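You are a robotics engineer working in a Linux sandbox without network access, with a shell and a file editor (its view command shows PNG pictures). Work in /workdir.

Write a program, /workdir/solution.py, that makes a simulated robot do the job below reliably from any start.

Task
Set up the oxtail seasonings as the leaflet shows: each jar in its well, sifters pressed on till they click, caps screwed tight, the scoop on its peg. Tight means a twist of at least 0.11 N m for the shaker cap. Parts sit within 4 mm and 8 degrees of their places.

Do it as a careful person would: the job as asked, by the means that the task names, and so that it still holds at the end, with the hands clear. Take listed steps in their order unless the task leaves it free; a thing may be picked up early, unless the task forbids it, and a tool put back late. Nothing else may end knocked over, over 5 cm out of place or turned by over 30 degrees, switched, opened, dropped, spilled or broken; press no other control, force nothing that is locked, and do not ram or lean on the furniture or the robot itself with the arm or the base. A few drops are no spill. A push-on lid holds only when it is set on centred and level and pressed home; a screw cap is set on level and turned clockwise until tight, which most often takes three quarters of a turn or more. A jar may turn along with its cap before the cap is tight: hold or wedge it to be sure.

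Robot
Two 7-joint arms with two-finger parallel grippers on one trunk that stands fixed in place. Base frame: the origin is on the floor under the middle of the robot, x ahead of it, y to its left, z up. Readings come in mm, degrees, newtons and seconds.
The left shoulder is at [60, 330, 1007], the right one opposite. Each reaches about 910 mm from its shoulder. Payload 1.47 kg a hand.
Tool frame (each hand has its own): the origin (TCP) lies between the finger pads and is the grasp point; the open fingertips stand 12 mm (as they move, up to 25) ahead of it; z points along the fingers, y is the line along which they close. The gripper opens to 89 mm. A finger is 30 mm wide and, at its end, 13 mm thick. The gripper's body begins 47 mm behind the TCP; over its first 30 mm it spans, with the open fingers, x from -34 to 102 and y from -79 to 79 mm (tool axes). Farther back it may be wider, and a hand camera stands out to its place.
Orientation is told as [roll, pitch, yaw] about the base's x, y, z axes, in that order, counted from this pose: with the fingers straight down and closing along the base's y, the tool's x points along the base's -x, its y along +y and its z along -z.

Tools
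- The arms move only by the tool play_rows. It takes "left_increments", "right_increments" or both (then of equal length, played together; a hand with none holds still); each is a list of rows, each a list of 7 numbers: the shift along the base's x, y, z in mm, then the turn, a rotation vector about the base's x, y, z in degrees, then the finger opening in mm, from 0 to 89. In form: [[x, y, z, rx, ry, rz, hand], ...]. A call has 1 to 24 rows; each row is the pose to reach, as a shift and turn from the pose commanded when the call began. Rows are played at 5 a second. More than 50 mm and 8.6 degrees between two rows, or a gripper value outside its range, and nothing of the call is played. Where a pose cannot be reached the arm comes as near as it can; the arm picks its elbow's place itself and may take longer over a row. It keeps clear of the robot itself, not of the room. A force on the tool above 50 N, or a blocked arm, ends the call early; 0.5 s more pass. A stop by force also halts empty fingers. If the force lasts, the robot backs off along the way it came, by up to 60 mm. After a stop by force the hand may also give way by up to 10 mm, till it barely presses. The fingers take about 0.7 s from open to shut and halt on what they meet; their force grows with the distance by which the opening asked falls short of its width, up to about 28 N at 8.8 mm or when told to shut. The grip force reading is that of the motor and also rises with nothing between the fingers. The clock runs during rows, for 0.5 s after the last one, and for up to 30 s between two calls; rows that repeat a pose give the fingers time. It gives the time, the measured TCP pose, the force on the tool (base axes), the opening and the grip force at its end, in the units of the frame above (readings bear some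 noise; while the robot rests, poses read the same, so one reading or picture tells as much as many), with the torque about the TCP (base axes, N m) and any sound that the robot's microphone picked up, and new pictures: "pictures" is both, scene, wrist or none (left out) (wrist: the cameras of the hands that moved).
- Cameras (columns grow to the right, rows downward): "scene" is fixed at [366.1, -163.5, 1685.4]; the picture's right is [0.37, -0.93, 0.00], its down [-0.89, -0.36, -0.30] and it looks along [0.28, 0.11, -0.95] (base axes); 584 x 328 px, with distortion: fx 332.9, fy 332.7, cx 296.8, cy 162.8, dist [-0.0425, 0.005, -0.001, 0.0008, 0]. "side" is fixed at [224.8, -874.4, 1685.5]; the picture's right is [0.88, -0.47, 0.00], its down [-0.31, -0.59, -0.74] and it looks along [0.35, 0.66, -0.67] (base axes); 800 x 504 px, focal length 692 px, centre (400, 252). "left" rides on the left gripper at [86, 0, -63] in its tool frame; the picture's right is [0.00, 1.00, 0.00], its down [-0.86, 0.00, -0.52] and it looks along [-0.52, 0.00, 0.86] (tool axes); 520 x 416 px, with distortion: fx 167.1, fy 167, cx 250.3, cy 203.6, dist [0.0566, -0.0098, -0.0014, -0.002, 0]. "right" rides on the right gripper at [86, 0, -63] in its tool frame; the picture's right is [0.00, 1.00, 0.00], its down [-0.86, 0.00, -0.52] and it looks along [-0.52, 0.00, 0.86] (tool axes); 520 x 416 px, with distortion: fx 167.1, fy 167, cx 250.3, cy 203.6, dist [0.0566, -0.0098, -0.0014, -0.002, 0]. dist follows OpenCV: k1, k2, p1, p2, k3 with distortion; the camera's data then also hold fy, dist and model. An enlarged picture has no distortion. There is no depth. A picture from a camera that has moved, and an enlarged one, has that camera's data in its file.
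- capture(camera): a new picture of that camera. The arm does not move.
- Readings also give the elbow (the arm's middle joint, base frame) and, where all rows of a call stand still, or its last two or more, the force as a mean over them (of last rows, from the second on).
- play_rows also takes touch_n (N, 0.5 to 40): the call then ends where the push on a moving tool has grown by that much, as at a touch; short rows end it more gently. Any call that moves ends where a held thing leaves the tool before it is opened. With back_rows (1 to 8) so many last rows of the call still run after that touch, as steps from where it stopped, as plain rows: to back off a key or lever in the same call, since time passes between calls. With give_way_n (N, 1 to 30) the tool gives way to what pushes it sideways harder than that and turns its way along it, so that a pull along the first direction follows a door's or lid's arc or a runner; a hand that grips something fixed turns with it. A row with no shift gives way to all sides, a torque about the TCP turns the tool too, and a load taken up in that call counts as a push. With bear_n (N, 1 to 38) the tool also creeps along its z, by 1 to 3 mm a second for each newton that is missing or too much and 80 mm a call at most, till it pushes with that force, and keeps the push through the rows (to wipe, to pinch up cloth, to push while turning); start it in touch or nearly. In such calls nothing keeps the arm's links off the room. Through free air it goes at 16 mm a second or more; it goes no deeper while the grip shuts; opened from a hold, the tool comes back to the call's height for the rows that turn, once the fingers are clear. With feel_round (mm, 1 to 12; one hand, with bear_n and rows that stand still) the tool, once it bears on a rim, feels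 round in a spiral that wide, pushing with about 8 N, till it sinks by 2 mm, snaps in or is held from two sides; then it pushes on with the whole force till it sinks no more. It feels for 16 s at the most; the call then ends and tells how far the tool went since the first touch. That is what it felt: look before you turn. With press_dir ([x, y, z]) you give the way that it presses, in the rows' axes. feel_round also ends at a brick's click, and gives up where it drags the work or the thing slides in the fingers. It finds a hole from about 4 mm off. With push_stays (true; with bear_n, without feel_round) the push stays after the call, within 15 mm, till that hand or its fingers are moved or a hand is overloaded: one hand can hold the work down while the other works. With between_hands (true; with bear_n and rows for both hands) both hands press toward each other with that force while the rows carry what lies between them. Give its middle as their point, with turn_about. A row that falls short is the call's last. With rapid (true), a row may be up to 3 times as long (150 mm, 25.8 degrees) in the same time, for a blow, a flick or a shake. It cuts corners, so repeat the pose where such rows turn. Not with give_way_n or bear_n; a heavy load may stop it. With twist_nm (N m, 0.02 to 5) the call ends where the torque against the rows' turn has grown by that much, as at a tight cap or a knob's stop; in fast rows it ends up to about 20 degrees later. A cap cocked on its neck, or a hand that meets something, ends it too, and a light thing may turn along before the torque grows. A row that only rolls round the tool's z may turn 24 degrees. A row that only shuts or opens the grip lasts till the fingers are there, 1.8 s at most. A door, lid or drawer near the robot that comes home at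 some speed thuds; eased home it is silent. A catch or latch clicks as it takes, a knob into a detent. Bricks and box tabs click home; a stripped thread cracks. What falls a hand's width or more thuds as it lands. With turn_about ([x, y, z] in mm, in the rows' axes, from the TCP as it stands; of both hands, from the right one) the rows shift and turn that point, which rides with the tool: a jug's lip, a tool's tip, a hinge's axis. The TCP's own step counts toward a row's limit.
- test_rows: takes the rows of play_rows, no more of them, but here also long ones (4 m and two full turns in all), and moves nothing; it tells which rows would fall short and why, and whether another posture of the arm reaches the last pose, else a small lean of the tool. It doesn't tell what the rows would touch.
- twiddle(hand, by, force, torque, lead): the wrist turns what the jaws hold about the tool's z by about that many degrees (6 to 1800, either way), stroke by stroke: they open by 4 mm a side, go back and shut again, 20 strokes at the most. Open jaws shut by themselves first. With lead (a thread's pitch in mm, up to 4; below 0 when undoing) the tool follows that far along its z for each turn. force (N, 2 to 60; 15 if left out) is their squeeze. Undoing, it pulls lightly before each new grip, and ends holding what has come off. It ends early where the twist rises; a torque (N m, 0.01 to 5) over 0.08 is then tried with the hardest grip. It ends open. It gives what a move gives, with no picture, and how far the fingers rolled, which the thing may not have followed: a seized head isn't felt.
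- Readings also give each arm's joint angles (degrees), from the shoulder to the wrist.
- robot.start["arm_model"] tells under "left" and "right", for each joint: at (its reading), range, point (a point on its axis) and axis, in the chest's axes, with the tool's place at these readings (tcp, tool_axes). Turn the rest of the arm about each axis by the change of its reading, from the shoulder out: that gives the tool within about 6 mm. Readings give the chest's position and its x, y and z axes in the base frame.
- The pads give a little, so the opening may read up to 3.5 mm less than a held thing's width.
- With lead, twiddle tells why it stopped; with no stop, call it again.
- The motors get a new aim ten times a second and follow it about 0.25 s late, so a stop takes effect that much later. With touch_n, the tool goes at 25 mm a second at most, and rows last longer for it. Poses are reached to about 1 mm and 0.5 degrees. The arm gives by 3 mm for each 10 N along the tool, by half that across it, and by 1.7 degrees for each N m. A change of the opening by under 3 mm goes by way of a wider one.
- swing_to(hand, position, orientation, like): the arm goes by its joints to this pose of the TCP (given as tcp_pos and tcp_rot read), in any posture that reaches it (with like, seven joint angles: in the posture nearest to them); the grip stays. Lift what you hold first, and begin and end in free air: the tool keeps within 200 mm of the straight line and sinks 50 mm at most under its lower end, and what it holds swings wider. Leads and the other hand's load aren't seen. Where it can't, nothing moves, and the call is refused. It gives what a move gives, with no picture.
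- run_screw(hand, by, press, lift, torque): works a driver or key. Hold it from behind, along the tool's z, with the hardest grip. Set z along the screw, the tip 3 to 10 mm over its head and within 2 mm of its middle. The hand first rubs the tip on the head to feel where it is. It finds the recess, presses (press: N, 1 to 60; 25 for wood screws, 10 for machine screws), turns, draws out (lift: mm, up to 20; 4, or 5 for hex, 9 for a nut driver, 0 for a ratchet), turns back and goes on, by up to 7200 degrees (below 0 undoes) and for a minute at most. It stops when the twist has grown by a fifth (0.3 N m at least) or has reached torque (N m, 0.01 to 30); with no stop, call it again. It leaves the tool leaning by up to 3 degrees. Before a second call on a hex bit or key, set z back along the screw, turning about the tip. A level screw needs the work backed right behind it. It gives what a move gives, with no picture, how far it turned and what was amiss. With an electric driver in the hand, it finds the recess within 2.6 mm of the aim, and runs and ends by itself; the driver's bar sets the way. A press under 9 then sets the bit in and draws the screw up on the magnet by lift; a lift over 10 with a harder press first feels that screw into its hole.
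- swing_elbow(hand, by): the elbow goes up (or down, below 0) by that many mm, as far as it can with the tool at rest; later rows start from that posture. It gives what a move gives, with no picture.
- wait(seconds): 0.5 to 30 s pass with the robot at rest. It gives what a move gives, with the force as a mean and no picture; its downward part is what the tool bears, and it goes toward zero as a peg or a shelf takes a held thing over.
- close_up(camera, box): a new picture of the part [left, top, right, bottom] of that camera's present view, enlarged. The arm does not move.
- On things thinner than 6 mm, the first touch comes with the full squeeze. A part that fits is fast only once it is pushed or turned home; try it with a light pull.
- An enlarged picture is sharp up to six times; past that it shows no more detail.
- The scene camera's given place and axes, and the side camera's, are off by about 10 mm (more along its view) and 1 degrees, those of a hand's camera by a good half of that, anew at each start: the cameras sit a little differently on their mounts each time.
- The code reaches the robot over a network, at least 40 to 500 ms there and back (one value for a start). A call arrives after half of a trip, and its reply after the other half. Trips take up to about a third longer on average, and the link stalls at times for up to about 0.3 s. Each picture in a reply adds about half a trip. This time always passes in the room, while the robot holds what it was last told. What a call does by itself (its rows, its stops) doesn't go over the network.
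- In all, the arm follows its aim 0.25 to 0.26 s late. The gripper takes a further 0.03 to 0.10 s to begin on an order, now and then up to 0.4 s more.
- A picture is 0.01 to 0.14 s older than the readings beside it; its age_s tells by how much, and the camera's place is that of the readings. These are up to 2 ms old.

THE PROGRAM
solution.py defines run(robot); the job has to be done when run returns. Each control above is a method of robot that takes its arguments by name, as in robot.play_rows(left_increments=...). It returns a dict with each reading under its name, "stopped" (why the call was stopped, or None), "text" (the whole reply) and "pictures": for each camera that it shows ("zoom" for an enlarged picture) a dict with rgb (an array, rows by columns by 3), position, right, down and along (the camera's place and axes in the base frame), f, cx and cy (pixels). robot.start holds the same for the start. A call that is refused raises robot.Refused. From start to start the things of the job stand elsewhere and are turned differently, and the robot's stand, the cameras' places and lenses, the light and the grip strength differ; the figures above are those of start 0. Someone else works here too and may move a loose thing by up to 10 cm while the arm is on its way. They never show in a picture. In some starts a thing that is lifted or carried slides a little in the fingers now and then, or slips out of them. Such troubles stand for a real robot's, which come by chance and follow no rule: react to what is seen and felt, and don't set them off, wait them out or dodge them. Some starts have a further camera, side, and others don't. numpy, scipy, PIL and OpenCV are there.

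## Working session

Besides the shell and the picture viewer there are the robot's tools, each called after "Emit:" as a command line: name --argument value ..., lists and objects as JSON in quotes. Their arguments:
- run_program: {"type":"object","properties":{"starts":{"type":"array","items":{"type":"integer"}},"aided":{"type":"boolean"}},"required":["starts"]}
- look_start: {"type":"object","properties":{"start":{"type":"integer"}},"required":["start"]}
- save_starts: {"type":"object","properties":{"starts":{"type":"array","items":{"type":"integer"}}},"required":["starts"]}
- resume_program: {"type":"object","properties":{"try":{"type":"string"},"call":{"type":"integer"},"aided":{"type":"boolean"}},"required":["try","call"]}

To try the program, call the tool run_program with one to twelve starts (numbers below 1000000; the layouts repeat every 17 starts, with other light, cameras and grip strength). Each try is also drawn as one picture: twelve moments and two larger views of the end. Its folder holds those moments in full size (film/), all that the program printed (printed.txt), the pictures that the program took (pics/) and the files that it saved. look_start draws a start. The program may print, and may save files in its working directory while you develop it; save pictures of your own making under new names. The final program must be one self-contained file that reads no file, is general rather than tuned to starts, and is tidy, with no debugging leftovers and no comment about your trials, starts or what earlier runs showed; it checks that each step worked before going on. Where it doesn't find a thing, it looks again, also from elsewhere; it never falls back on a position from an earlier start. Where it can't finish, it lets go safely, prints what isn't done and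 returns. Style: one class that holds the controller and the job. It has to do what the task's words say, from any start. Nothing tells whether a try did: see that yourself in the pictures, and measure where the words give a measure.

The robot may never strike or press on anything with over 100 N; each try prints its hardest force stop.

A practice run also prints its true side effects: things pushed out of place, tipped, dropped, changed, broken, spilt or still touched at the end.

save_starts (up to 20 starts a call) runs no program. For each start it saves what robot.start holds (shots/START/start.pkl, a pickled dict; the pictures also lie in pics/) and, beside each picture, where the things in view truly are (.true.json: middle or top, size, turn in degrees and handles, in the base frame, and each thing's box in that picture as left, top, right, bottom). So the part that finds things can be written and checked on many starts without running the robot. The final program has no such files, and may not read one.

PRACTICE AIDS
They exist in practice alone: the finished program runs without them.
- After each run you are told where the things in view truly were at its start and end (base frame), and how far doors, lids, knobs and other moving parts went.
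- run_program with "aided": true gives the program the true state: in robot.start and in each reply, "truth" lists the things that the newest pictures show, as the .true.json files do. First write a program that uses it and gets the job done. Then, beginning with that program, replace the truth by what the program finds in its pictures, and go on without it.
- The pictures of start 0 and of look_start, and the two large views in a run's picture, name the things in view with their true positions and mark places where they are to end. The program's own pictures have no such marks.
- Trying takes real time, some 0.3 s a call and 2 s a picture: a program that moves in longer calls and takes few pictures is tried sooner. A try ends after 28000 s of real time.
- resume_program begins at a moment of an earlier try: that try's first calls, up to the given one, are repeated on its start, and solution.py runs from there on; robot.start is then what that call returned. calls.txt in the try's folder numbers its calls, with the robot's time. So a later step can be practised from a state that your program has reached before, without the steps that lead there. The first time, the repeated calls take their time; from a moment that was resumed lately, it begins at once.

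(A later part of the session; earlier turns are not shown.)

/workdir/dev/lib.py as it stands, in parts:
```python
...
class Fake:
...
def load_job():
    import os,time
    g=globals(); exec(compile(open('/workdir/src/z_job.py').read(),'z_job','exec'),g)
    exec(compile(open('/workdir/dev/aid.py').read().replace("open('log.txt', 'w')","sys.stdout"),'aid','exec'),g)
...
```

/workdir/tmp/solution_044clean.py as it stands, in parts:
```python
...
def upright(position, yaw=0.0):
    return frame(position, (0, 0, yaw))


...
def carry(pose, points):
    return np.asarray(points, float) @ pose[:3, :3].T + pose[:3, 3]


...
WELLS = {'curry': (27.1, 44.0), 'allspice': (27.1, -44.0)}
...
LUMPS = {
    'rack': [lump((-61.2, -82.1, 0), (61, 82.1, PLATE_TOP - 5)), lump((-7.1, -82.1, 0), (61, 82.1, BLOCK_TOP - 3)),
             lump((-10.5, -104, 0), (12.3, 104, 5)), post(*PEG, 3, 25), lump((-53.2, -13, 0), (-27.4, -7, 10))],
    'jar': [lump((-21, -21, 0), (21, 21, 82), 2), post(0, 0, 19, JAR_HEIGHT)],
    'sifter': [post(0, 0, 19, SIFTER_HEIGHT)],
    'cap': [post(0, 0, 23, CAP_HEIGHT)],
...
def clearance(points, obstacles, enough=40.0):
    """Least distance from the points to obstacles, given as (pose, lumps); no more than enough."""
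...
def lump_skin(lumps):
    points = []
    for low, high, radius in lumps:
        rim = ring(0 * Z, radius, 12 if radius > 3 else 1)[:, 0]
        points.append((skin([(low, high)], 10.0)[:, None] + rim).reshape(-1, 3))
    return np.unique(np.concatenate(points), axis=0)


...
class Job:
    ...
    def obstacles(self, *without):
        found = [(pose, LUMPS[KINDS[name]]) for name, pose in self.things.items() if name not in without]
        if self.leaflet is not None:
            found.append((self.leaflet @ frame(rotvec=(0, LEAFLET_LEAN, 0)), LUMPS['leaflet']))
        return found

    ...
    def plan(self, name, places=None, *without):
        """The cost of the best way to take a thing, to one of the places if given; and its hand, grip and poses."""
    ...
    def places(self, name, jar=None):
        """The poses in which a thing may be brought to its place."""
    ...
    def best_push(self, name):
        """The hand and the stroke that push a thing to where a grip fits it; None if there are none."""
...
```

```bash
cd /workdir && sed -n 1,215p src/c_edges.py
```

```text
# ---------------------------------------------------------------- fitting wire models to pictures

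ENOUGH_EDGES = 0.5


def project(view, points):
    """Pixels of points given in the frame that view['pose'] (the camera's pose) is told in."""
    local = (points - view['pose'][:3, 3]) @ view['pose'][:3, :3]
    return local[..., :2] / np.maximum(local[..., 2:], 1e-3) * view['f'] + view['centre']


def sample(image, pixels):
    flat = pixels.reshape(-1, pixels.shape[-2], 2).astype(np.float32)
    parts = [cv2.remap(image, chunk, None, cv2.INTER_LINEAR, borderMode=cv2.BORDER_REPLICATE)
             for chunk in np.array_split(flat, len(flat) // 30000 + 1)]
    return np.concatenate(parts).reshape(pixels.shape[:-1] + image.shape[2:])


def in_picture(view, pixels, margin=3.0):
    size = np.array(view['rgb'].shape[1::-1])
    return np.all((pixels > margin) & (pixels < size - 1 - margin), axis=-1)


def hidden(eye, points, pose, boxes):
    """Which points are behind one of the boxes, rows of (low corner, high corner) in the given pose."""
    back = inverse(pose)
    eye, ray = carry(back, eye), carry(back, points) - carry(back, eye)
    ray = np.where(np.abs(ray) < 1e-9, 1e-9, ray)
    mask = np.zeros(points.shape[:-1], bool)
    for low, high in boxes:
        a, b = (low - eye) / ray, (high - eye) / ray
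        enter, leave = np.minimum(a, b).max(-1), np.maximum(a, b).min(-1)
        mask |= (enter < leave) & (enter < 1) & (leave > 0)
    return mask


def visible_edges(view, model, pose):
    """Points and directions, in the model's frame, of the edges that the camera can see."""
    eye = carry(inverse(pose), view['pose'][:3, 3])
    edges = model['edges']
    for (x, y), radius, low, high in model.get('tubes', ()):
        away = np.hypot(eye[0] - x, eye[1] - y)
        if away > 1.5 * radius:
            for side in (-1, 1):
                angle = np.arctan2(eye[1] - y, eye[0] - x) + side * np.arccos(radius / away)
                foot = np.array([x + radius * np.cos(angle), y + radius * np.sin(angle), 0])
                edges = np.concatenate([edges, line(foot + low * Z, foot + high * Z, unit(eye - foot), step=2.5)])
    sight = unit(eye - edges[:, 0])
    facing = np.maximum((sight * edges[:, 2]).sum(1), (sight * edges[:, 3]).sum(1)) > 0.12
    points = carry(pose, edges[:, 0])
    keep = facing & in_picture(view, project(view, points))
    for place, boxes in [(pose, model.get('solids', ()))] + view['screens']:
        keep &= ~hidden(view['pose'][:3, 3], points, place, boxes)
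    return edges[keep, 0], edges[keep, 1]


def pixels_per_mm(view, point):
    return view['f'][0] / max((point - view['pose'][:3, 3]) @ view['pose'][:3, 2], 1.0)


def edge_scores(view, model, pose, offsets, blur):
    """How well the pose, shifted by each of the offsets, lays the model's edges on the picture's, from 0 to 1."""
    middle = frame(offsets[len(offsets) // 2]) @ pose
    points, along = visible_edges(view, model, middle)
    if len(points) < 12:
        return np.zeros(len(offsets))
    pick = np.linspace(0, len(points) - 1, min(len(points), 160)).astype(int)
    points, along = points[pick], along[pick]
    sigma = max(0.8, blur * pixels_per_mm(view, middle[:3, 3]))
    key = round(np.log2(sigma) * 3)
    if key not in view['fields']:
        smooth = cv2.GaussianBlur(view['tone'], (0, 0), sigma)
        gx, gy = (cv2.Sobel(smooth, cv2.CV_32F, *order) * (sigma / 8) for order in ((1, 0), (0, 1)))
        view['fields'][key] = [np.float32(product.sum(2)) for product in (gx * gx, gx * gy, gy * gy)]
    local = carry(inverse(view['pose']) @ pose, points).astype(np.float32)
    x, y, z = local.T[:, None] + (offsets @ view['pose'][:3, :3]).astype(np.float32).T[..., None]
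    (fx, fy), (cx, cy) = view['f'].tolist(), view['centre'].tolist()
    xx, xy, yy = (cv2.remap(field, x / z * fx + cx, y / z * fy + cy, cv2.INTER_LINEAR) for field in view['fields'][key])
    tangent = unit(project(view, carry(middle, points + along)) - project(view, carry(middle, points)))
    tx, ty = tangent.astype(np.float32).T
    across = np.maximum(xx * (ty * ty) - xy * (2 * tx * ty) + yy * (tx * tx), 0)
    strength = np.maximum(np.sqrt(across) - np.sqrt(np.maximum(xx + yy - across, 0)), 0)
    return (strength / (strength + 0.05)).mean(1)


def match_edges(view, model, pose, reach):
    """For each visible edge point, the picture's edge within reach (mm) across it."""
    points, along = visible_edges(view, model, pose)
    if len(points) == 0:
        return points, np.zeros((0, 2)), np.zeros(0), 0
    pixels = project(view, carry(pose, points))
    tangent = unit(project(view, carry(pose, points + along)) - pixels)
    normal = tangent[:, ::-1] * (-1, 1)
    span = max(2.0, reach * pixels_per_mm(view, carry(pose, points.mean(0))))
    steps = np.arange(-np.ceil(span) - 1.5, np.ceil(span) + 1.6, 0.5)
    grid = (pixels[:, None, None] + steps[:, None, None] * normal[:, None, None]
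            + np.arange(-2.0, 2.1)[:, None] * tangent[:, None, None])
    profile = sample(view['smooth'], grid).mean(2)
    slope = np.linalg.norm(profile[:, 2:] - profile[:, :-2], axis=2) / (profile.mean((1, 2))[:, None] + 30)
    offsets = steps[2:-2]
    before, here, after = slope[:, :-2], slope[:, 1:-1], slope[:, 2:]
    peaks = (here >= before) & (here > after) & (here > 0.025)
    merit = peaks * np.sqrt(here) * np.exp(-(offsets / span) ** 2)
    best, rows = merit.argmax(1), np.arange(len(points))
    a, b, c = before[rows, best], here[rows, best], after[rows, best]
    found = merit[rows, best] > 0
    offset = offsets[best] + 0.25 * (c - a) / np.maximum(2 * b - a - c, 1e-9)
    level = (pixels * normal).sum(1) + offset
    return points[found], normal[found], level[found], len(points)


def refine(model, arrange, start, spread, reaches=(3.0, 2.0, 1.2, 0.8, 0.8)):
    """Fits parameters to edges. arrange(parameters) lists (view, model's pose) pairs; spread is the prior.

    Returns the parameters and, for each view, the share of the visible edge points that were met.
    """
    start, spread = np.asarray(start, float), np.asarray(spread, float)
    values = start

    def misses(trial):
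        return [((project(view, carry(pose, points)) * normal).sum(1) - level) / noise
                for (view, pose), (points, normal, level, _), noise in zip(arrange(trial), matches, noises)]

    for reach in reaches:
        matches = [match_edges(view, model, pose, reach) for view, pose in arrange(values)]
        noises = [max(0.5, 0.25 * reach * pixels_per_mm(view, pose[:3, 3])) for view, pose in arrange(values)]
        values = least_squares(
            lambda trial: np.concatenate([np.sign(m) * np.sqrt(np.log1p(m * m)) for m in misses(trial)]
                                         + [(trial - start) / spread]),
            values, x_scale=spread, max_nfev=12).x
    return values, [float((np.abs(m) < 2).sum() / max(match[3], 12)) for m, match in zip(misses(values), matches)]


def tones(rgb):
    """Log brightness, log red over green and log green over blue."""
    red, green, blue = np.moveaxis(np.log(rgb + 20), -1, 0)
    return np.stack([(red + green + blue) / 3, red - green, green - blue], -1)


def camera_pose(picture):
    pose = frame(picture['position'])
    axes = np.column_stack([picture['right'], picture['down'], picture['along']])
    pose[:3, :3] = Rotation.from_matrix(axes).as_matrix()
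    return pose


def lens_matrix(picture):
    return np.array([[picture['f'], 0, picture['cx'] - 0.5],
                     [0, picture.get('fy', picture['f']), picture['cy'] - 0.5], [0, 0, 1]])


def picture_part(picture, centre, radius):
    """The box of a picture that shows a ball, given in the camera's axes."""
    rim = centre + radius * np.array([X, -X, Y, -Y])
    rim[:, :2] = np.clip(rim[:, :2] / np.maximum(rim[:, 2:], 1.0), -1.5, 1.5)
    rim[:, 2] = 1.0
    pixels = cv2.projectPoints(rim, np.zeros(3), np.zeros(3), lens_matrix(picture),
                               np.array(picture.get('dist', np.zeros(5)), float))[0][:, 0]
    size = np.array(picture['rgb'].shape[1::-1])
    low = np.clip(pixels.min(0), 0, size - 40)
    return [int(v) for v in (*low, *np.clip(pixels.max(0), low + 40, size))]


def make_view(picture, pose, screens=(), gains=1.0):
    """A picture without distortion, ready for fitting. Screens are (pose, boxes) that stand in its way."""
    rgb, lens = picture['rgb'].astype(np.float32) * gains, lens_matrix(picture)
    if picture.get('dist') is not None:
        maps = cv2.initUndistortRectifyMap(lens, np.array(picture['dist'], float), None, lens, rgb.shape[1::-1],
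                                           cv2.CV_32FC1)
        rgb = cv2.remap(rgb, *maps, cv2.INTER_LINEAR, borderMode=cv2.BORDER_REPLICATE)
    smooth = cv2.GaussianBlur(rgb, (0, 0), 0.7)
    return dict(rgb=rgb, smooth=smooth, tone=tones(smooth) * np.float32([1, 2, 1.4]), fields={},
                screens=list(screens), pose=pose, f=lens.diagonal()[:2], centre=lens[:2, 2])


def search(view, model, seeds, offsets, blur, keep=3):
    """The best few of the seed poses, each shifted by whichever of the offsets suits it, and unlike one another."""
    found = []
    for seed in seeds:
        scores = edge_scores(view, model, seed, offsets, blur)
        for _ in range(keep):
            best = scores.argmax()
            found.append((scores[best], frame(offsets[best]) @ seed))
            scores = np.where(np.linalg.norm(offsets - offsets[best], axis=1) < 3 * blur, 0, scores)
    kept = []
    for _, pose in sorted(found, key=lambda item: -item[0]):
        if len(kept) < keep and all(np.linalg.norm(pose[:3, 3] - other[:3, 3]) > 3 * blur
                                    or np.linalg.norm(turn_between(pose, other)) > 12 for other in kept):
            kept.append(pose)
    return kept


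def grid(step, *halves):
    """Offsets along x, y and z, centred on zero."""
    return np.array(list(itertools.product(*[np.arange(-(half // step), half // step + 0.5) * step
                                             for half in halves])))


def nudged(pose, change):
    """The pose, shifted by the first three numbers and turned about its own origin by the rest, in the base frame."""
    return frame(pose[:3, 3] + change[:3], change[3:]) @ frame(-pose[:3, 3]) @ pose


def polish(views, model, poses, spread, reaches=(3.0, 2.0, 1.2, 0.8, 0.8)):
    """Refines each pose within spread (shifts and turns); gives the poses, each with its share of edges."""
    results = []
    for pose in poses:
        values, shares = refine(model, lambda v: [(view, nudged(pose, v)) for view in views], np.zeros(6), spread,
                                reaches)
        results.append((nudged(pose, values), np.mean(shares)))
    return sorted(results, key=lambda result: -result[1])
```

```bash
cd /workdir && cat src/d_detect.py
```

```text
# ---------------------------------------------------------------- spotting things on the table by their colour

CELL = 3.0
MAP_X, MAP_Y = np.arange(450.0, 1000.0, CELL), np.arange(-600.0, 600.0, CELL)


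def disc(low, high):
    return lambda x, y: (np.hypot(x, y) >= low) & (np.hypot(x, y) < high)


def near_scoop(low, high):
    def mask(x, y):
        gap = np.minimum(np.hypot(x - np.clip(x, -35, 62), y) - 7.5, np.hypot(x - BOWL_X, y) - 18)
        return (gap >= low) & (gap < high)
    return mask


def rack_top(x, y):
    return (np.abs(y) < 76) & (x > -54) & (x < -18) | (np.abs(y) < 12) & (x > 0) & (x < 56)


def near_rack(x, y):
    gap = np.maximum(np.abs(x) - 61, np.abs(y) - 82)
    return (gap > 4) & (gap < 26)


# For each look: its tones less those of the table's wood, their spread, the height at which to look for it,
# its inside, its surroundings and the turns to try.
LOOKS = {
    'rack': ((0.27, -0.07, 0.05), (0.14, 0.035, 0.045), 14, rack_top, near_rack, range(-40, 41, 5)),
    'curry': ((0.07, 0.07, 0.5), (0.22, 0.08, 0.16), 75, disc(0, 15), disc(45, 60), [0]),
    'allspice': ((-0.56, 0.0, -0.1), (0.18, 0.08, 0.06), 70, disc(0, 17), disc(45, 60), [0]),
    'sifter': ((0.49, -0.22, -0.24), (0.18, 0.06, 0.06), 8, disc(0, 16), disc(24, 36), [0]),
    'red': ((-0.08, 0.62, -0.28), (0.25, 0.28, 0.1), 20, disc(0, 19), disc(31, 42), [0]),
    'green': ((-0.14, -0.62, 0.04), (0.25, 0.18, 0.1), 20, disc(0, 19), disc(31, 42), [0]),
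    'scoop': ((-0.7, -0.22, -0.26), (0.4, 0.08, 0.07), 11, near_scoop(-20, -2), near_scoop(6, 16), range(0, 360, 8)),
}
WOOD_SPREAD = (0.22, 0.04, 0.055)
PLATE_COLOUR = (1.23, 1.0, 0.69)


def map_points(height):
    return np.stack(np.meshgrid(MAP_X, MAP_Y, [height], indexing='ij'), -1)[:, :, 0]


def table_map(view, height):
    """The picture's tones on a level plane, less those of the wood, and where the camera sees that plane."""
    points = map_points(height)
    pixels = project(view, points)
    seen = in_picture(view, pixels, 1.0)
    for place, boxes in view['screens']:
        seen &= ~hidden(view['pose'][:3, 3], points, place, boxes)
    tone = tones(sample(view['rgb'], pixels))
    middle = seen & (np.abs(points[..., 0] - 690) < 170) & (np.abs(points[..., 1]) < 350)
    wood = np.median(tone[middle], axis=0) if middle.any() else np.zeros(3)
    return np.where(seen[..., None], tone - wood, 0).astype(np.float32), seen


def likeness(tone, middle, spread):
    return np.exp(-0.5 * (((tone - middle) / spread) ** 2).sum(-1)).astype(np.float32)


def mean_within(field, shape, yaw, half=120.0):
    """At each cell, the field's mean over a shape that lies there."""
    x, y = np.meshgrid(*[np.arange(-half, half + 1, CELL)] * 2, indexing='ij')
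    cos, sin = np.cos(np.radians(yaw)), np.sin(np.radians(yaw))
    kernel = shape(x * cos + y * sin, y * cos - x * sin).astype(np.float32)
    return cv2.filter2D(field, -1, kernel / kernel.sum())


def spot(view, look, table, barred, count=4):
    """Likely poses of a thing, the best first. barred(points) tells where it cannot be."""
    middle, spread, height, inside, outside, yaws = LOOKS[look]
    tone, seen = table_map(view, table + height)
    own, wood = likeness(tone, middle, spread), likeness(tone, 0, WOOD_SPREAD)
    if look != 'rack':
        wood = np.maximum(wood, likeness(tone, *LOOKS['rack'][:2]))
    own, wood = seen * own / (own + wood + 0.05), wood / (own + wood + 0.01)
    scores = np.array([mean_within(own, inside, yaw) * mean_within(wood, outside, yaw) for yaw in yaws])
    points = map_points(table + height)
    best = np.where(barred(points), 0, scores.max(0))
    poses = []
    while len(poses) < count and best.max() > 0.1:
        i, j = np.unravel_index(best.argmax(), best.shape)
        poses.append(upright((MAP_X[i], MAP_Y[j], table), yaws[scores[:, i, j].argmax()]))
        best[np.linalg.norm(points - points[i, j], axis=-1) < 36] = 0
    return poses


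def clutter_gaps(view, table, known):
    """For each cell, the distance to the nearest place that is neither bare wood nor one of the known obstacles."""
    tone, seen = table_map(view, table + 10)
    odd = (np.abs(tone[..., 1]) > 0.12) | (np.abs(tone[..., 2]) > 0.14) | ~seen
    for pose, lumps in known:
        odd &= ~hidden(view['pose'][:3, 3], map_points(table), pose, bounds(lumps, 6.0))
    odd = cv2.morphologyEx(odd.astype(np.uint8), cv2.MORPH_OPEN, np.ones((5, 5), np.uint8))
    return cv2.distanceTransform(1 - odd, cv2.DIST_L2, 5) * CELL


def at_cells(field, points):
    return field[np.clip(np.searchsorted(MAP_X, points[:, 0]), 0, len(MAP_X) - 1),
                 np.clip(np.searchsorted(MAP_Y, points[:, 1]), 0, len(MAP_Y) - 1)]


def colour_gains(views, rack):
    """Factors for red, green and blue that give the rack's plate its own colour in these views."""
    points = carry(rack, grid(6.0, 16, 70, 0) + (-34, 0, PLATE_TOP))
    seen = np.median(np.concatenate([sample(view['smooth'], project(view, points)) for view in views]), axis=0)
    return np.float32(PLATE_COLOUR) * seen[1] / seen


# For each look: a circle on its top (centre, radius) and the limits of its two colour tones there.
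HUES = {
    'curry': ((0, 0, 92.3), 9, (0.05, 0.48), (0.7, 3)), 'allspice': ((0, 0, 92.3), 9, (0.06, -0.08), (0.6, 0.45)),
    'red': ((0, 0, 23), 15, (0.33, -0.3), (3, 0.4)), 'green': ((0, 0, 23), 15, (-3, -0.2), (-0.1, 0.8)),
    'sifter': ((0, 0, 9), 15, (-0.2, -0.2), (0.2, 0.25)), 'scoop': ((35, 0, 12), 5, (-0.2, -0.2), (0.2, 0.2)),
}


def has_hue(view, look, pose):
    centre, radius, low, high = HUES[look]
    centres = [np.array(centre)]
    if look in WELLS and tilt_of(pose) > 45:
        centres = [87 * Z, 22 * Z + 21 * unit(carry(inverse(pose), view['pose'][:3, 3]) * (1, 1, 0))]
    pixels = project(view, carry(pose, [ring(centre, radius, 24)[:, 0] for centre in centres]))
    hues = np.median(tones(sample(view['smooth'], pixels)), axis=1)[:, 1:]
    return bool(np.all((hues > low) & (hues < high), axis=1).any())


def find_leaflet(view, table):
    """Pose of the middle of the leaflet's foot, x pointing behind it; None if no such white board shows."""
    tone, _ = table_map(view, table)
    white = np.clip(tone @ np.float32((0.3, -1, -1)), 0, 0.5) * (tone[..., 1] > -0.6)

    def strip(side, yaw):
        mean, square = (mean_within(power, lambda x, y: (np.abs(y) < 210) & (np.abs(x - 6.5 * side) < 6.4), yaw, 222.0)
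                        for power in (white, white ** 2))
        return side * mean - 0.5 * np.sqrt(np.maximum(square - mean ** 2, 0))

    yaws = np.arange(-24, 25, 1.5)
    scores = np.array([strip(1, yaw) + strip(-1, yaw) for yaw in yaws])
    scores[:, MAP_X < 760] = 0
    turn, i, j = np.unravel_index(scores.argmax(), scores.shape)
    return upright((MAP_X[i], MAP_Y[j], table), yaws[turn]) if scores.max() > 0.1 else None
```

```bash
cd /workdir && sed -n 215,330p src/c_edges.py && cat > dev/zone.py <<'EOF'
"""zone.py KIND RACKY [yaw]: where a thing can be taken with both jars seated"""
exec(open('/workdir/dev/lib.py').read()); load_job()
from multiprocessing import Pool
kind=sys.argv[1]; ry=float(sys.argv[2]); yaw=float(sys.argv[3]) if len(sys.argv)>3 else 0
name={'sifter':'second sifter','cap':'red','scoop':'scoop'}[kind]
def one(xy):
    j=Job(Fake(0)); j.table=740.; r=upright((694,ry,740)); j.things={'rack':r}
    j.leaflet=upright((885,ry,740))
    p=upright((xy[0],ry+xy[1],740),yaw)
    pts=carry(p,lump_skin(LUMPS[kind]))
    if clearance(pts,j.obstacles())<3: return ' '
    j.things[name]=p
    def way(jars,push=True):
        known=dict(j.things); j.things.update({k:j.places(k)[0] for k in jars})
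        out='g' if j.plan(name)[1] is not None else 'p' if push and j.best_push(name) is not None else None
        j.things=known; return out
    w=way(WELLS)
    if w: return '.' if w=='g' else 'p'
    if way(['curry'],False): return 'A'
    if way(['allspice'],False): return 'C'
    if way([],False): return '2'
    return 'x'
if __name__=='__main__':
    ys=range(180,-181,-20)
    with Pool(2) as P:
        for x in range(865,740,-15):
            print(x,' '.join(P.map(one,[(x,y) for y in ys])),flush=True)
EOF
time python3 dev/zone.py sifter -40
```

```text
def tumbled(kind, pose, turn):
    """The pose, turned about the thing's middle by a rotation vector in its own axes."""
    return pose @ frame(MIDDLE[kind] * Z, turn) @ shift(z=-MIDDLE[kind])


def turned_over(kind, pose):
    return tumbled(kind, pose, 180 * X)


def support(views, model, fit):
    """By how many the edge points that a fit meets outnumber those that it misses."""
    pose, share = fit
    return (2 * share - 1) * sum(len(visible_edges(view, model, pose)[0]) for view in views)


def fit_standing(view, kind, guess, reach, swing, lift=1e-3):
    """Pose of a thing within reach (mm) and swing (degrees about the upright) of a guess, and its share of edges."""
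    model = MODELS[kind]
    turn_step = {'jar': 7.5, 'scoop': 2.0, 'rack': 1.5}.get(kind)
    swing = min(swing, (model['period'] or 0) / 2)
    yaws = grid(turn_step, swing)[:, 0] if turn_step else [0]
    step = max(1.2, reach / 22)
    seeds = search(view, model, [nudged(guess, (0, 0, 0, 0, 0, yaw)) for yaw in yaws], grid(step, reach, reach, 0),
                   0.75 * step)
    spread = (4, 4, lift, 1e-3, 1e-3, 6 if turn_step else 1e-3)
    return polish([view], model, seeds + [guess], spread, (2.0, 1.2, 0.8, 0.8))[0]


def fit_held(view, kind, in_hand, pressed):
    """Pose, in the tool's frame, of a thing that may have slid between the pads, and its share of edges."""
    model, tool = MODELS[kind], view['tool']
    offsets = grid(1.5, 13.5, 0, 33 if kind == 'jar' else 18) @ tool[:3, :3].T
    # Seen along its axis, a jar hardly shows how it leans; it counts as unturned until it has pressed on something.
    end_on = kind == 'jar' and unit(carry(inverse(tool @ in_hand), view['pose'][:3, 3]) - 85 * Z)[2] > 0.88
    swing, spread = (0, (3, 0.5, 3, 0.3, 0.3, 0.3)) if end_on and not pressed else (28, (3, 0.5, 3, 1, 5, 1))

    def placed(values):
        return tool @ frame(values[:3], values[3:]) @ in_hand

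    def slid(angle):
        turned = tool @ shift(z=15) @ frame(rotvec=angle * Y) @ shift(z=-15) @ in_hand
        change = inverse(tool) @ search(view, model, [turned], offsets, 1.0, 1)[0] @ inverse(in_hand)
        values, (share,) = refine(model, lambda v: [(view, placed(v))], np.r_[change[:3, 3], angle * Y], spread,
                                  (1.5, 1.0, 0.6, 0.6))
        return placed(values), share

    kept = polish([view], model, [tool @ in_hand], (2, 2, 0.3, 0.3, 0.3, 0.3), (2.0, 1.2, 0.8, 0.6, 0.6))[0]
    moved = max(map(slid, grid(4.0, swing)[:, 0]), key=lambda fit: support([view], model, fit))
    pose, share = moved if support([view], model, (moved[0], moved[1] - 0.1)) > support([view], model, kept) else kept
    return inverse(tool) @ pose, share


def shows_underside(views, kind, pose):
    """Whether the face that is up lacks a scoop's lettering, or is shaded inside its rim like a sifter's open side."""
    def greys(points):
        points = carry(pose, points + 2 * MIDDLE[kind] * Z * (pose[2, 2] > 0))
        return [sample(view['smooth'], project(view, points)).mean(1) for view in views]

    if kind == 'scoop':
        dark, bright = np.percentile(greys(24 * X + grid(1.0, 16, 3, 0)), (15, 90), axis=1) + 20
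        return (bright / dark).max() < 1.55
    rim, inside = (np.median(greys(ring(0 * Z, radius, 24)[:, 0])) for radius in (18.2, 15.2))
    return inside < 0.92 * rim


def fit_fallen(views, kind, middles, step, table):
    """Pose of a thing that lies any way up with its middle near one of these points, and its share of edges."""
    model, (yaw_step, tips), spread = FALLEN_MODELS[kind], ATTITUDES[kind], (5, 5, 5, 10, 10, 10)

    def best_of(poses, offsets, blur):
        scores = np.array([sum(edge_scores(dict(view, screens=[]), model, pose, offsets, blur) for view in views)
                           for pose in poses])
        pose, offset = np.unravel_index(scores.argmax(), scores.shape)
        return scores.max(), frame(offsets[offset]) @ poses[pose]

    def ranked(groups, offsets, blur):
        return [pose for _, pose in sorted((best_of(group, offsets, blur) for group in groups), key=lambda s: -s[0])]

    def attitudes(tip, roll, stride):
        span = (model['period'] or stride) if tip % 180 == 0 else 360
        return [frame(rotvec=yaw * Z) @ frame(rotvec=tip * X) @ frame(-MIDDLE[kind] * Z, roll * Z)
                for yaw in np.arange(0, span, stride)]

    def merit(fit):
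        sunk = table - carry(fit[0], model['edges'][:, 0])[:, 2].min()
        return support(views, model, (fit[0], fit[1] - 0.1 * max(sunk - 2, 0)))

    seeds = ranked([attitudes(tip, 0, yaw_step) for tip in tips], middles, 0.58 * step)[:7]
    if kind == 'jar':
        standing, lying = sorted(seeds, key=tilt_of)
        groups = [[tumbled(kind, pose, lean * X) for lean in leans] for pose in (lying, turned_over(kind, lying))
                  for leans in ((-40, -32, -24, -16), (-8, 0, 8), (16, 24, 32, 40))]
        seeds = ranked([[standing]] + groups, grid(2.5, 15, 15, 15), 1.5)
    else:
        seeds += [turned_over(kind, pose) for pose in seeds[:3]]
    fits = polish(views, model, seeds, spread)
    pose, share = max(fits, key=merit)
    if kind == 'jar' and 0.38 < share < 0.75:
        # It may be propped on something at any angle.
        groups = [attitudes(tip, roll, 12) for tip in range(15, 80, 15) for roll in (0, 22, 45, 68)]
        seeds = ranked(groups, carry(pose, MIDDLE[kind] * Z) + grid(6.0, 24, 24, 24), 3.0)[:4]
        groups = [[tumbled(kind, seed, turn) for turn in grid(7, 7, 7, 7)] for seed in seeds]
        fits += polish(views, model, ranked(groups, grid(2.0, 6, 6, 6), 1.5), spread)
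    fits += polish(views, model, [turned_over(kind, pose)], spread)
    if kind in ('sifter', 'scoop') and abs(pose[2, 2]) > 0.7:
        inverted = shows_underside(views, kind, pose)
        fits = [fit for fit in fits if (fit[0][2, 2] < 0) == inverted] or fits
    pose, share = max(fits, key=merit)
    lean = np.degrees(np.cross(pose[:3, 2], Z * np.sign(pose[2, 2])))
    if np.linalg.norm(lean) < 5 and (kind != 'scoop' or abs(pose[2, 0]) < np.radians(1.5)):
        pose = tumbled(kind, pose, lean @ pose[:3, :3])
    return pose, share
865                                      
850 . . . . . . C C C A A . . . . . . . .
835 . . . . . . C C C A A . . . . . . . .
820 . . . . . . C C C A A A . . . . . . .
805 . . . . . . C C A A A A . . . . . . .
790 . . . . C C C C 2 2 A A A . . . . . .
775 . . . . C                   . . . . .
760 . . . .                       . . . .
745 . . . .                       . . . .
real	3m49.963s
user	6m52.974s
sys	0m0.744s
```

```bash
cd /workdir && cat dev/ed.py && grep -n "fit_standing\|fit_held\|SIFTER_SEAT\|CAP_TIGHT\|CAP_LOOSE\|grip_cost\|\.cargo(\|self.placed" src/*.py dev/*.py | cut -c1-170; cat dev/force.py | head -40
```

```text
class Ed:
    def __init__(s,p): s.p='/workdir/'+p; s.s=open(s.p).read()
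    def rep(s,a,b):
        assert s.s.count(a)==1,(s.s.count(a),a); s.s=s.s.replace(a,b); s.save()
    def between(s,a,b,new):
        i=s.s.index(a); j=s.s.index(b,i); s.s=s.s[:i]+new+s.s[j:]; s.save()
    def save(s): open(s.p,'w').write(s.s)
src/c_edges.py:231:def fit_standing(view, kind, guess, reach, swing, lift=1e-3):
src/c_edges.py:244:def fit_held(view, kind, in_hand, pressed):
src/z_job.py:12:SIFTER_SEAT, CAP_LOOSE, CAP_TIGHT = 94.8, 87.7, 83.8
src/z_job.py:41:        self.placed = set()
src/z_job.py:232:        pose, share = fit_standing(view, KINDS[name], guess, reach, swing, lift)
src/z_job.py:306:            seen, share = fit_standing(view, 'rack', guess, 18, 7.5, 20)
src/z_job.py:391:        self.things = {name: pose for name, pose in self.things.items() if name == 'rack' or name in self.placed}
src/z_job.py:417:        in_hand, share = fit_held(view, KINDS[self.held], self.in_hand, self.pressed)
src/z_job.py:468:        return alike(kind, self.things[jar] @ shift(z=SIFTER_SEAT if kind == 'sifter' else CAP_LOOSE))
src/z_job.py:474:        return [name for name in self.placed if np.linalg.norm(self.things[name][:2, 3] - self.things[jar][:2, 3]) < 15]
src/z_job.py:495:    def grip_cost(self, name, supposed):
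src/z_job.py:522:                     if self.grip_cost(name, {name: pose}) < np.inf), None)
src/z_job.py:811:            _, plan = self.plan(name, self.places(name, jar), *self.cargo(jar))
src/z_job.py:823:            self.placed.add(name)
src/z_job.py:834:                   for strain, pose in [self.stance(hand, sifter, alike('sifter', top), grip, 25, *self.placed)]]
src/z_job.py:851:        best, obstacles = (-np.inf, None), self.obstacles(*self.cargo(cap))
src/z_job.py:897:        seen = self.examine(hand, cap, self.things[jar] @ shift(z=CAP_TIGHT), 6, 0, 3.0)
src/z_job.py:905:            return self.grip_cost(name, {jar: self.places(jar)[0] for jar in jars})
src/z_job.py:924:            sifter = min((name for name in KINDS if KINDS[name] == 'sifter' and name not in self.placed),
dev/aid.py:42:_fit, _polish = fit_standing, polish
dev/aid.py:46:_fallen, _held = fit_fallen, fit_held
dev/aid.py:47:def fit_held(*a):
dev/drop.py:10:        _, plan = self.plan(name, self.places(name, jar), *self.cargo(jar))
dev/ev_endon.py:8:    new,share=fit_held(v,'jar',g)
dev/ev_plan.py:18:        c,p=j.plan(name,j.places(name,jar),*j.cargo(jar))
dev/ev_plan.py:19:        if p is None: aside(name); c,p=j.plan(name,j.places(name,jar),*j.cargo(jar))
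dev/replay170.py:10:    new,share=fit_held(v,'jar',ih)

_make = makeshift_grips
class Force(Topple):
    """Practice only: tries pushes on things that need none, and only leaning grips on lying jars."""
    pushed = False
    def best_push(self, name):
        out = super().best_push(name)
        log('PUSH', name, r1(carry(self.things[name], MIDDLE[KINDS[name]] * Z)), out and (out[0], r1(tool_angles(out[1])), r1((out[2] - out[1])[:2, 3])))
        return out
    def clear_the_way(self):
        if abs(self.things['rack'][1, 3] - 160) > 20:
            self.push_clear('scoop'); self.push_clear(random.choice(('red', 'first sifter'))); self.survey()
        return super().clear_the_way()
    def put_aside(self, name):
        global makeshift_grips
        if abs(self.things['rack'][1, 3] - 160) > 20:
            if not self.pushed and KINDS[name] == 'jar':
                self.pushed = True
                if self.push_clear(name): return True
            makeshift_grips = lambda kind, pitch, tilt: [(c, g) for c, g in _make(kind, pitch, tilt) if kind != 'jar' or tilt < 30 or 0.25 < min(abs(g[0, 1]), abs(g[1, 1]))]
        return super().put_aside(name)
def run(robot):
    try: Force(Spy(robot)).run()
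    finally: save()
CUT[:] = 620, 1700
```

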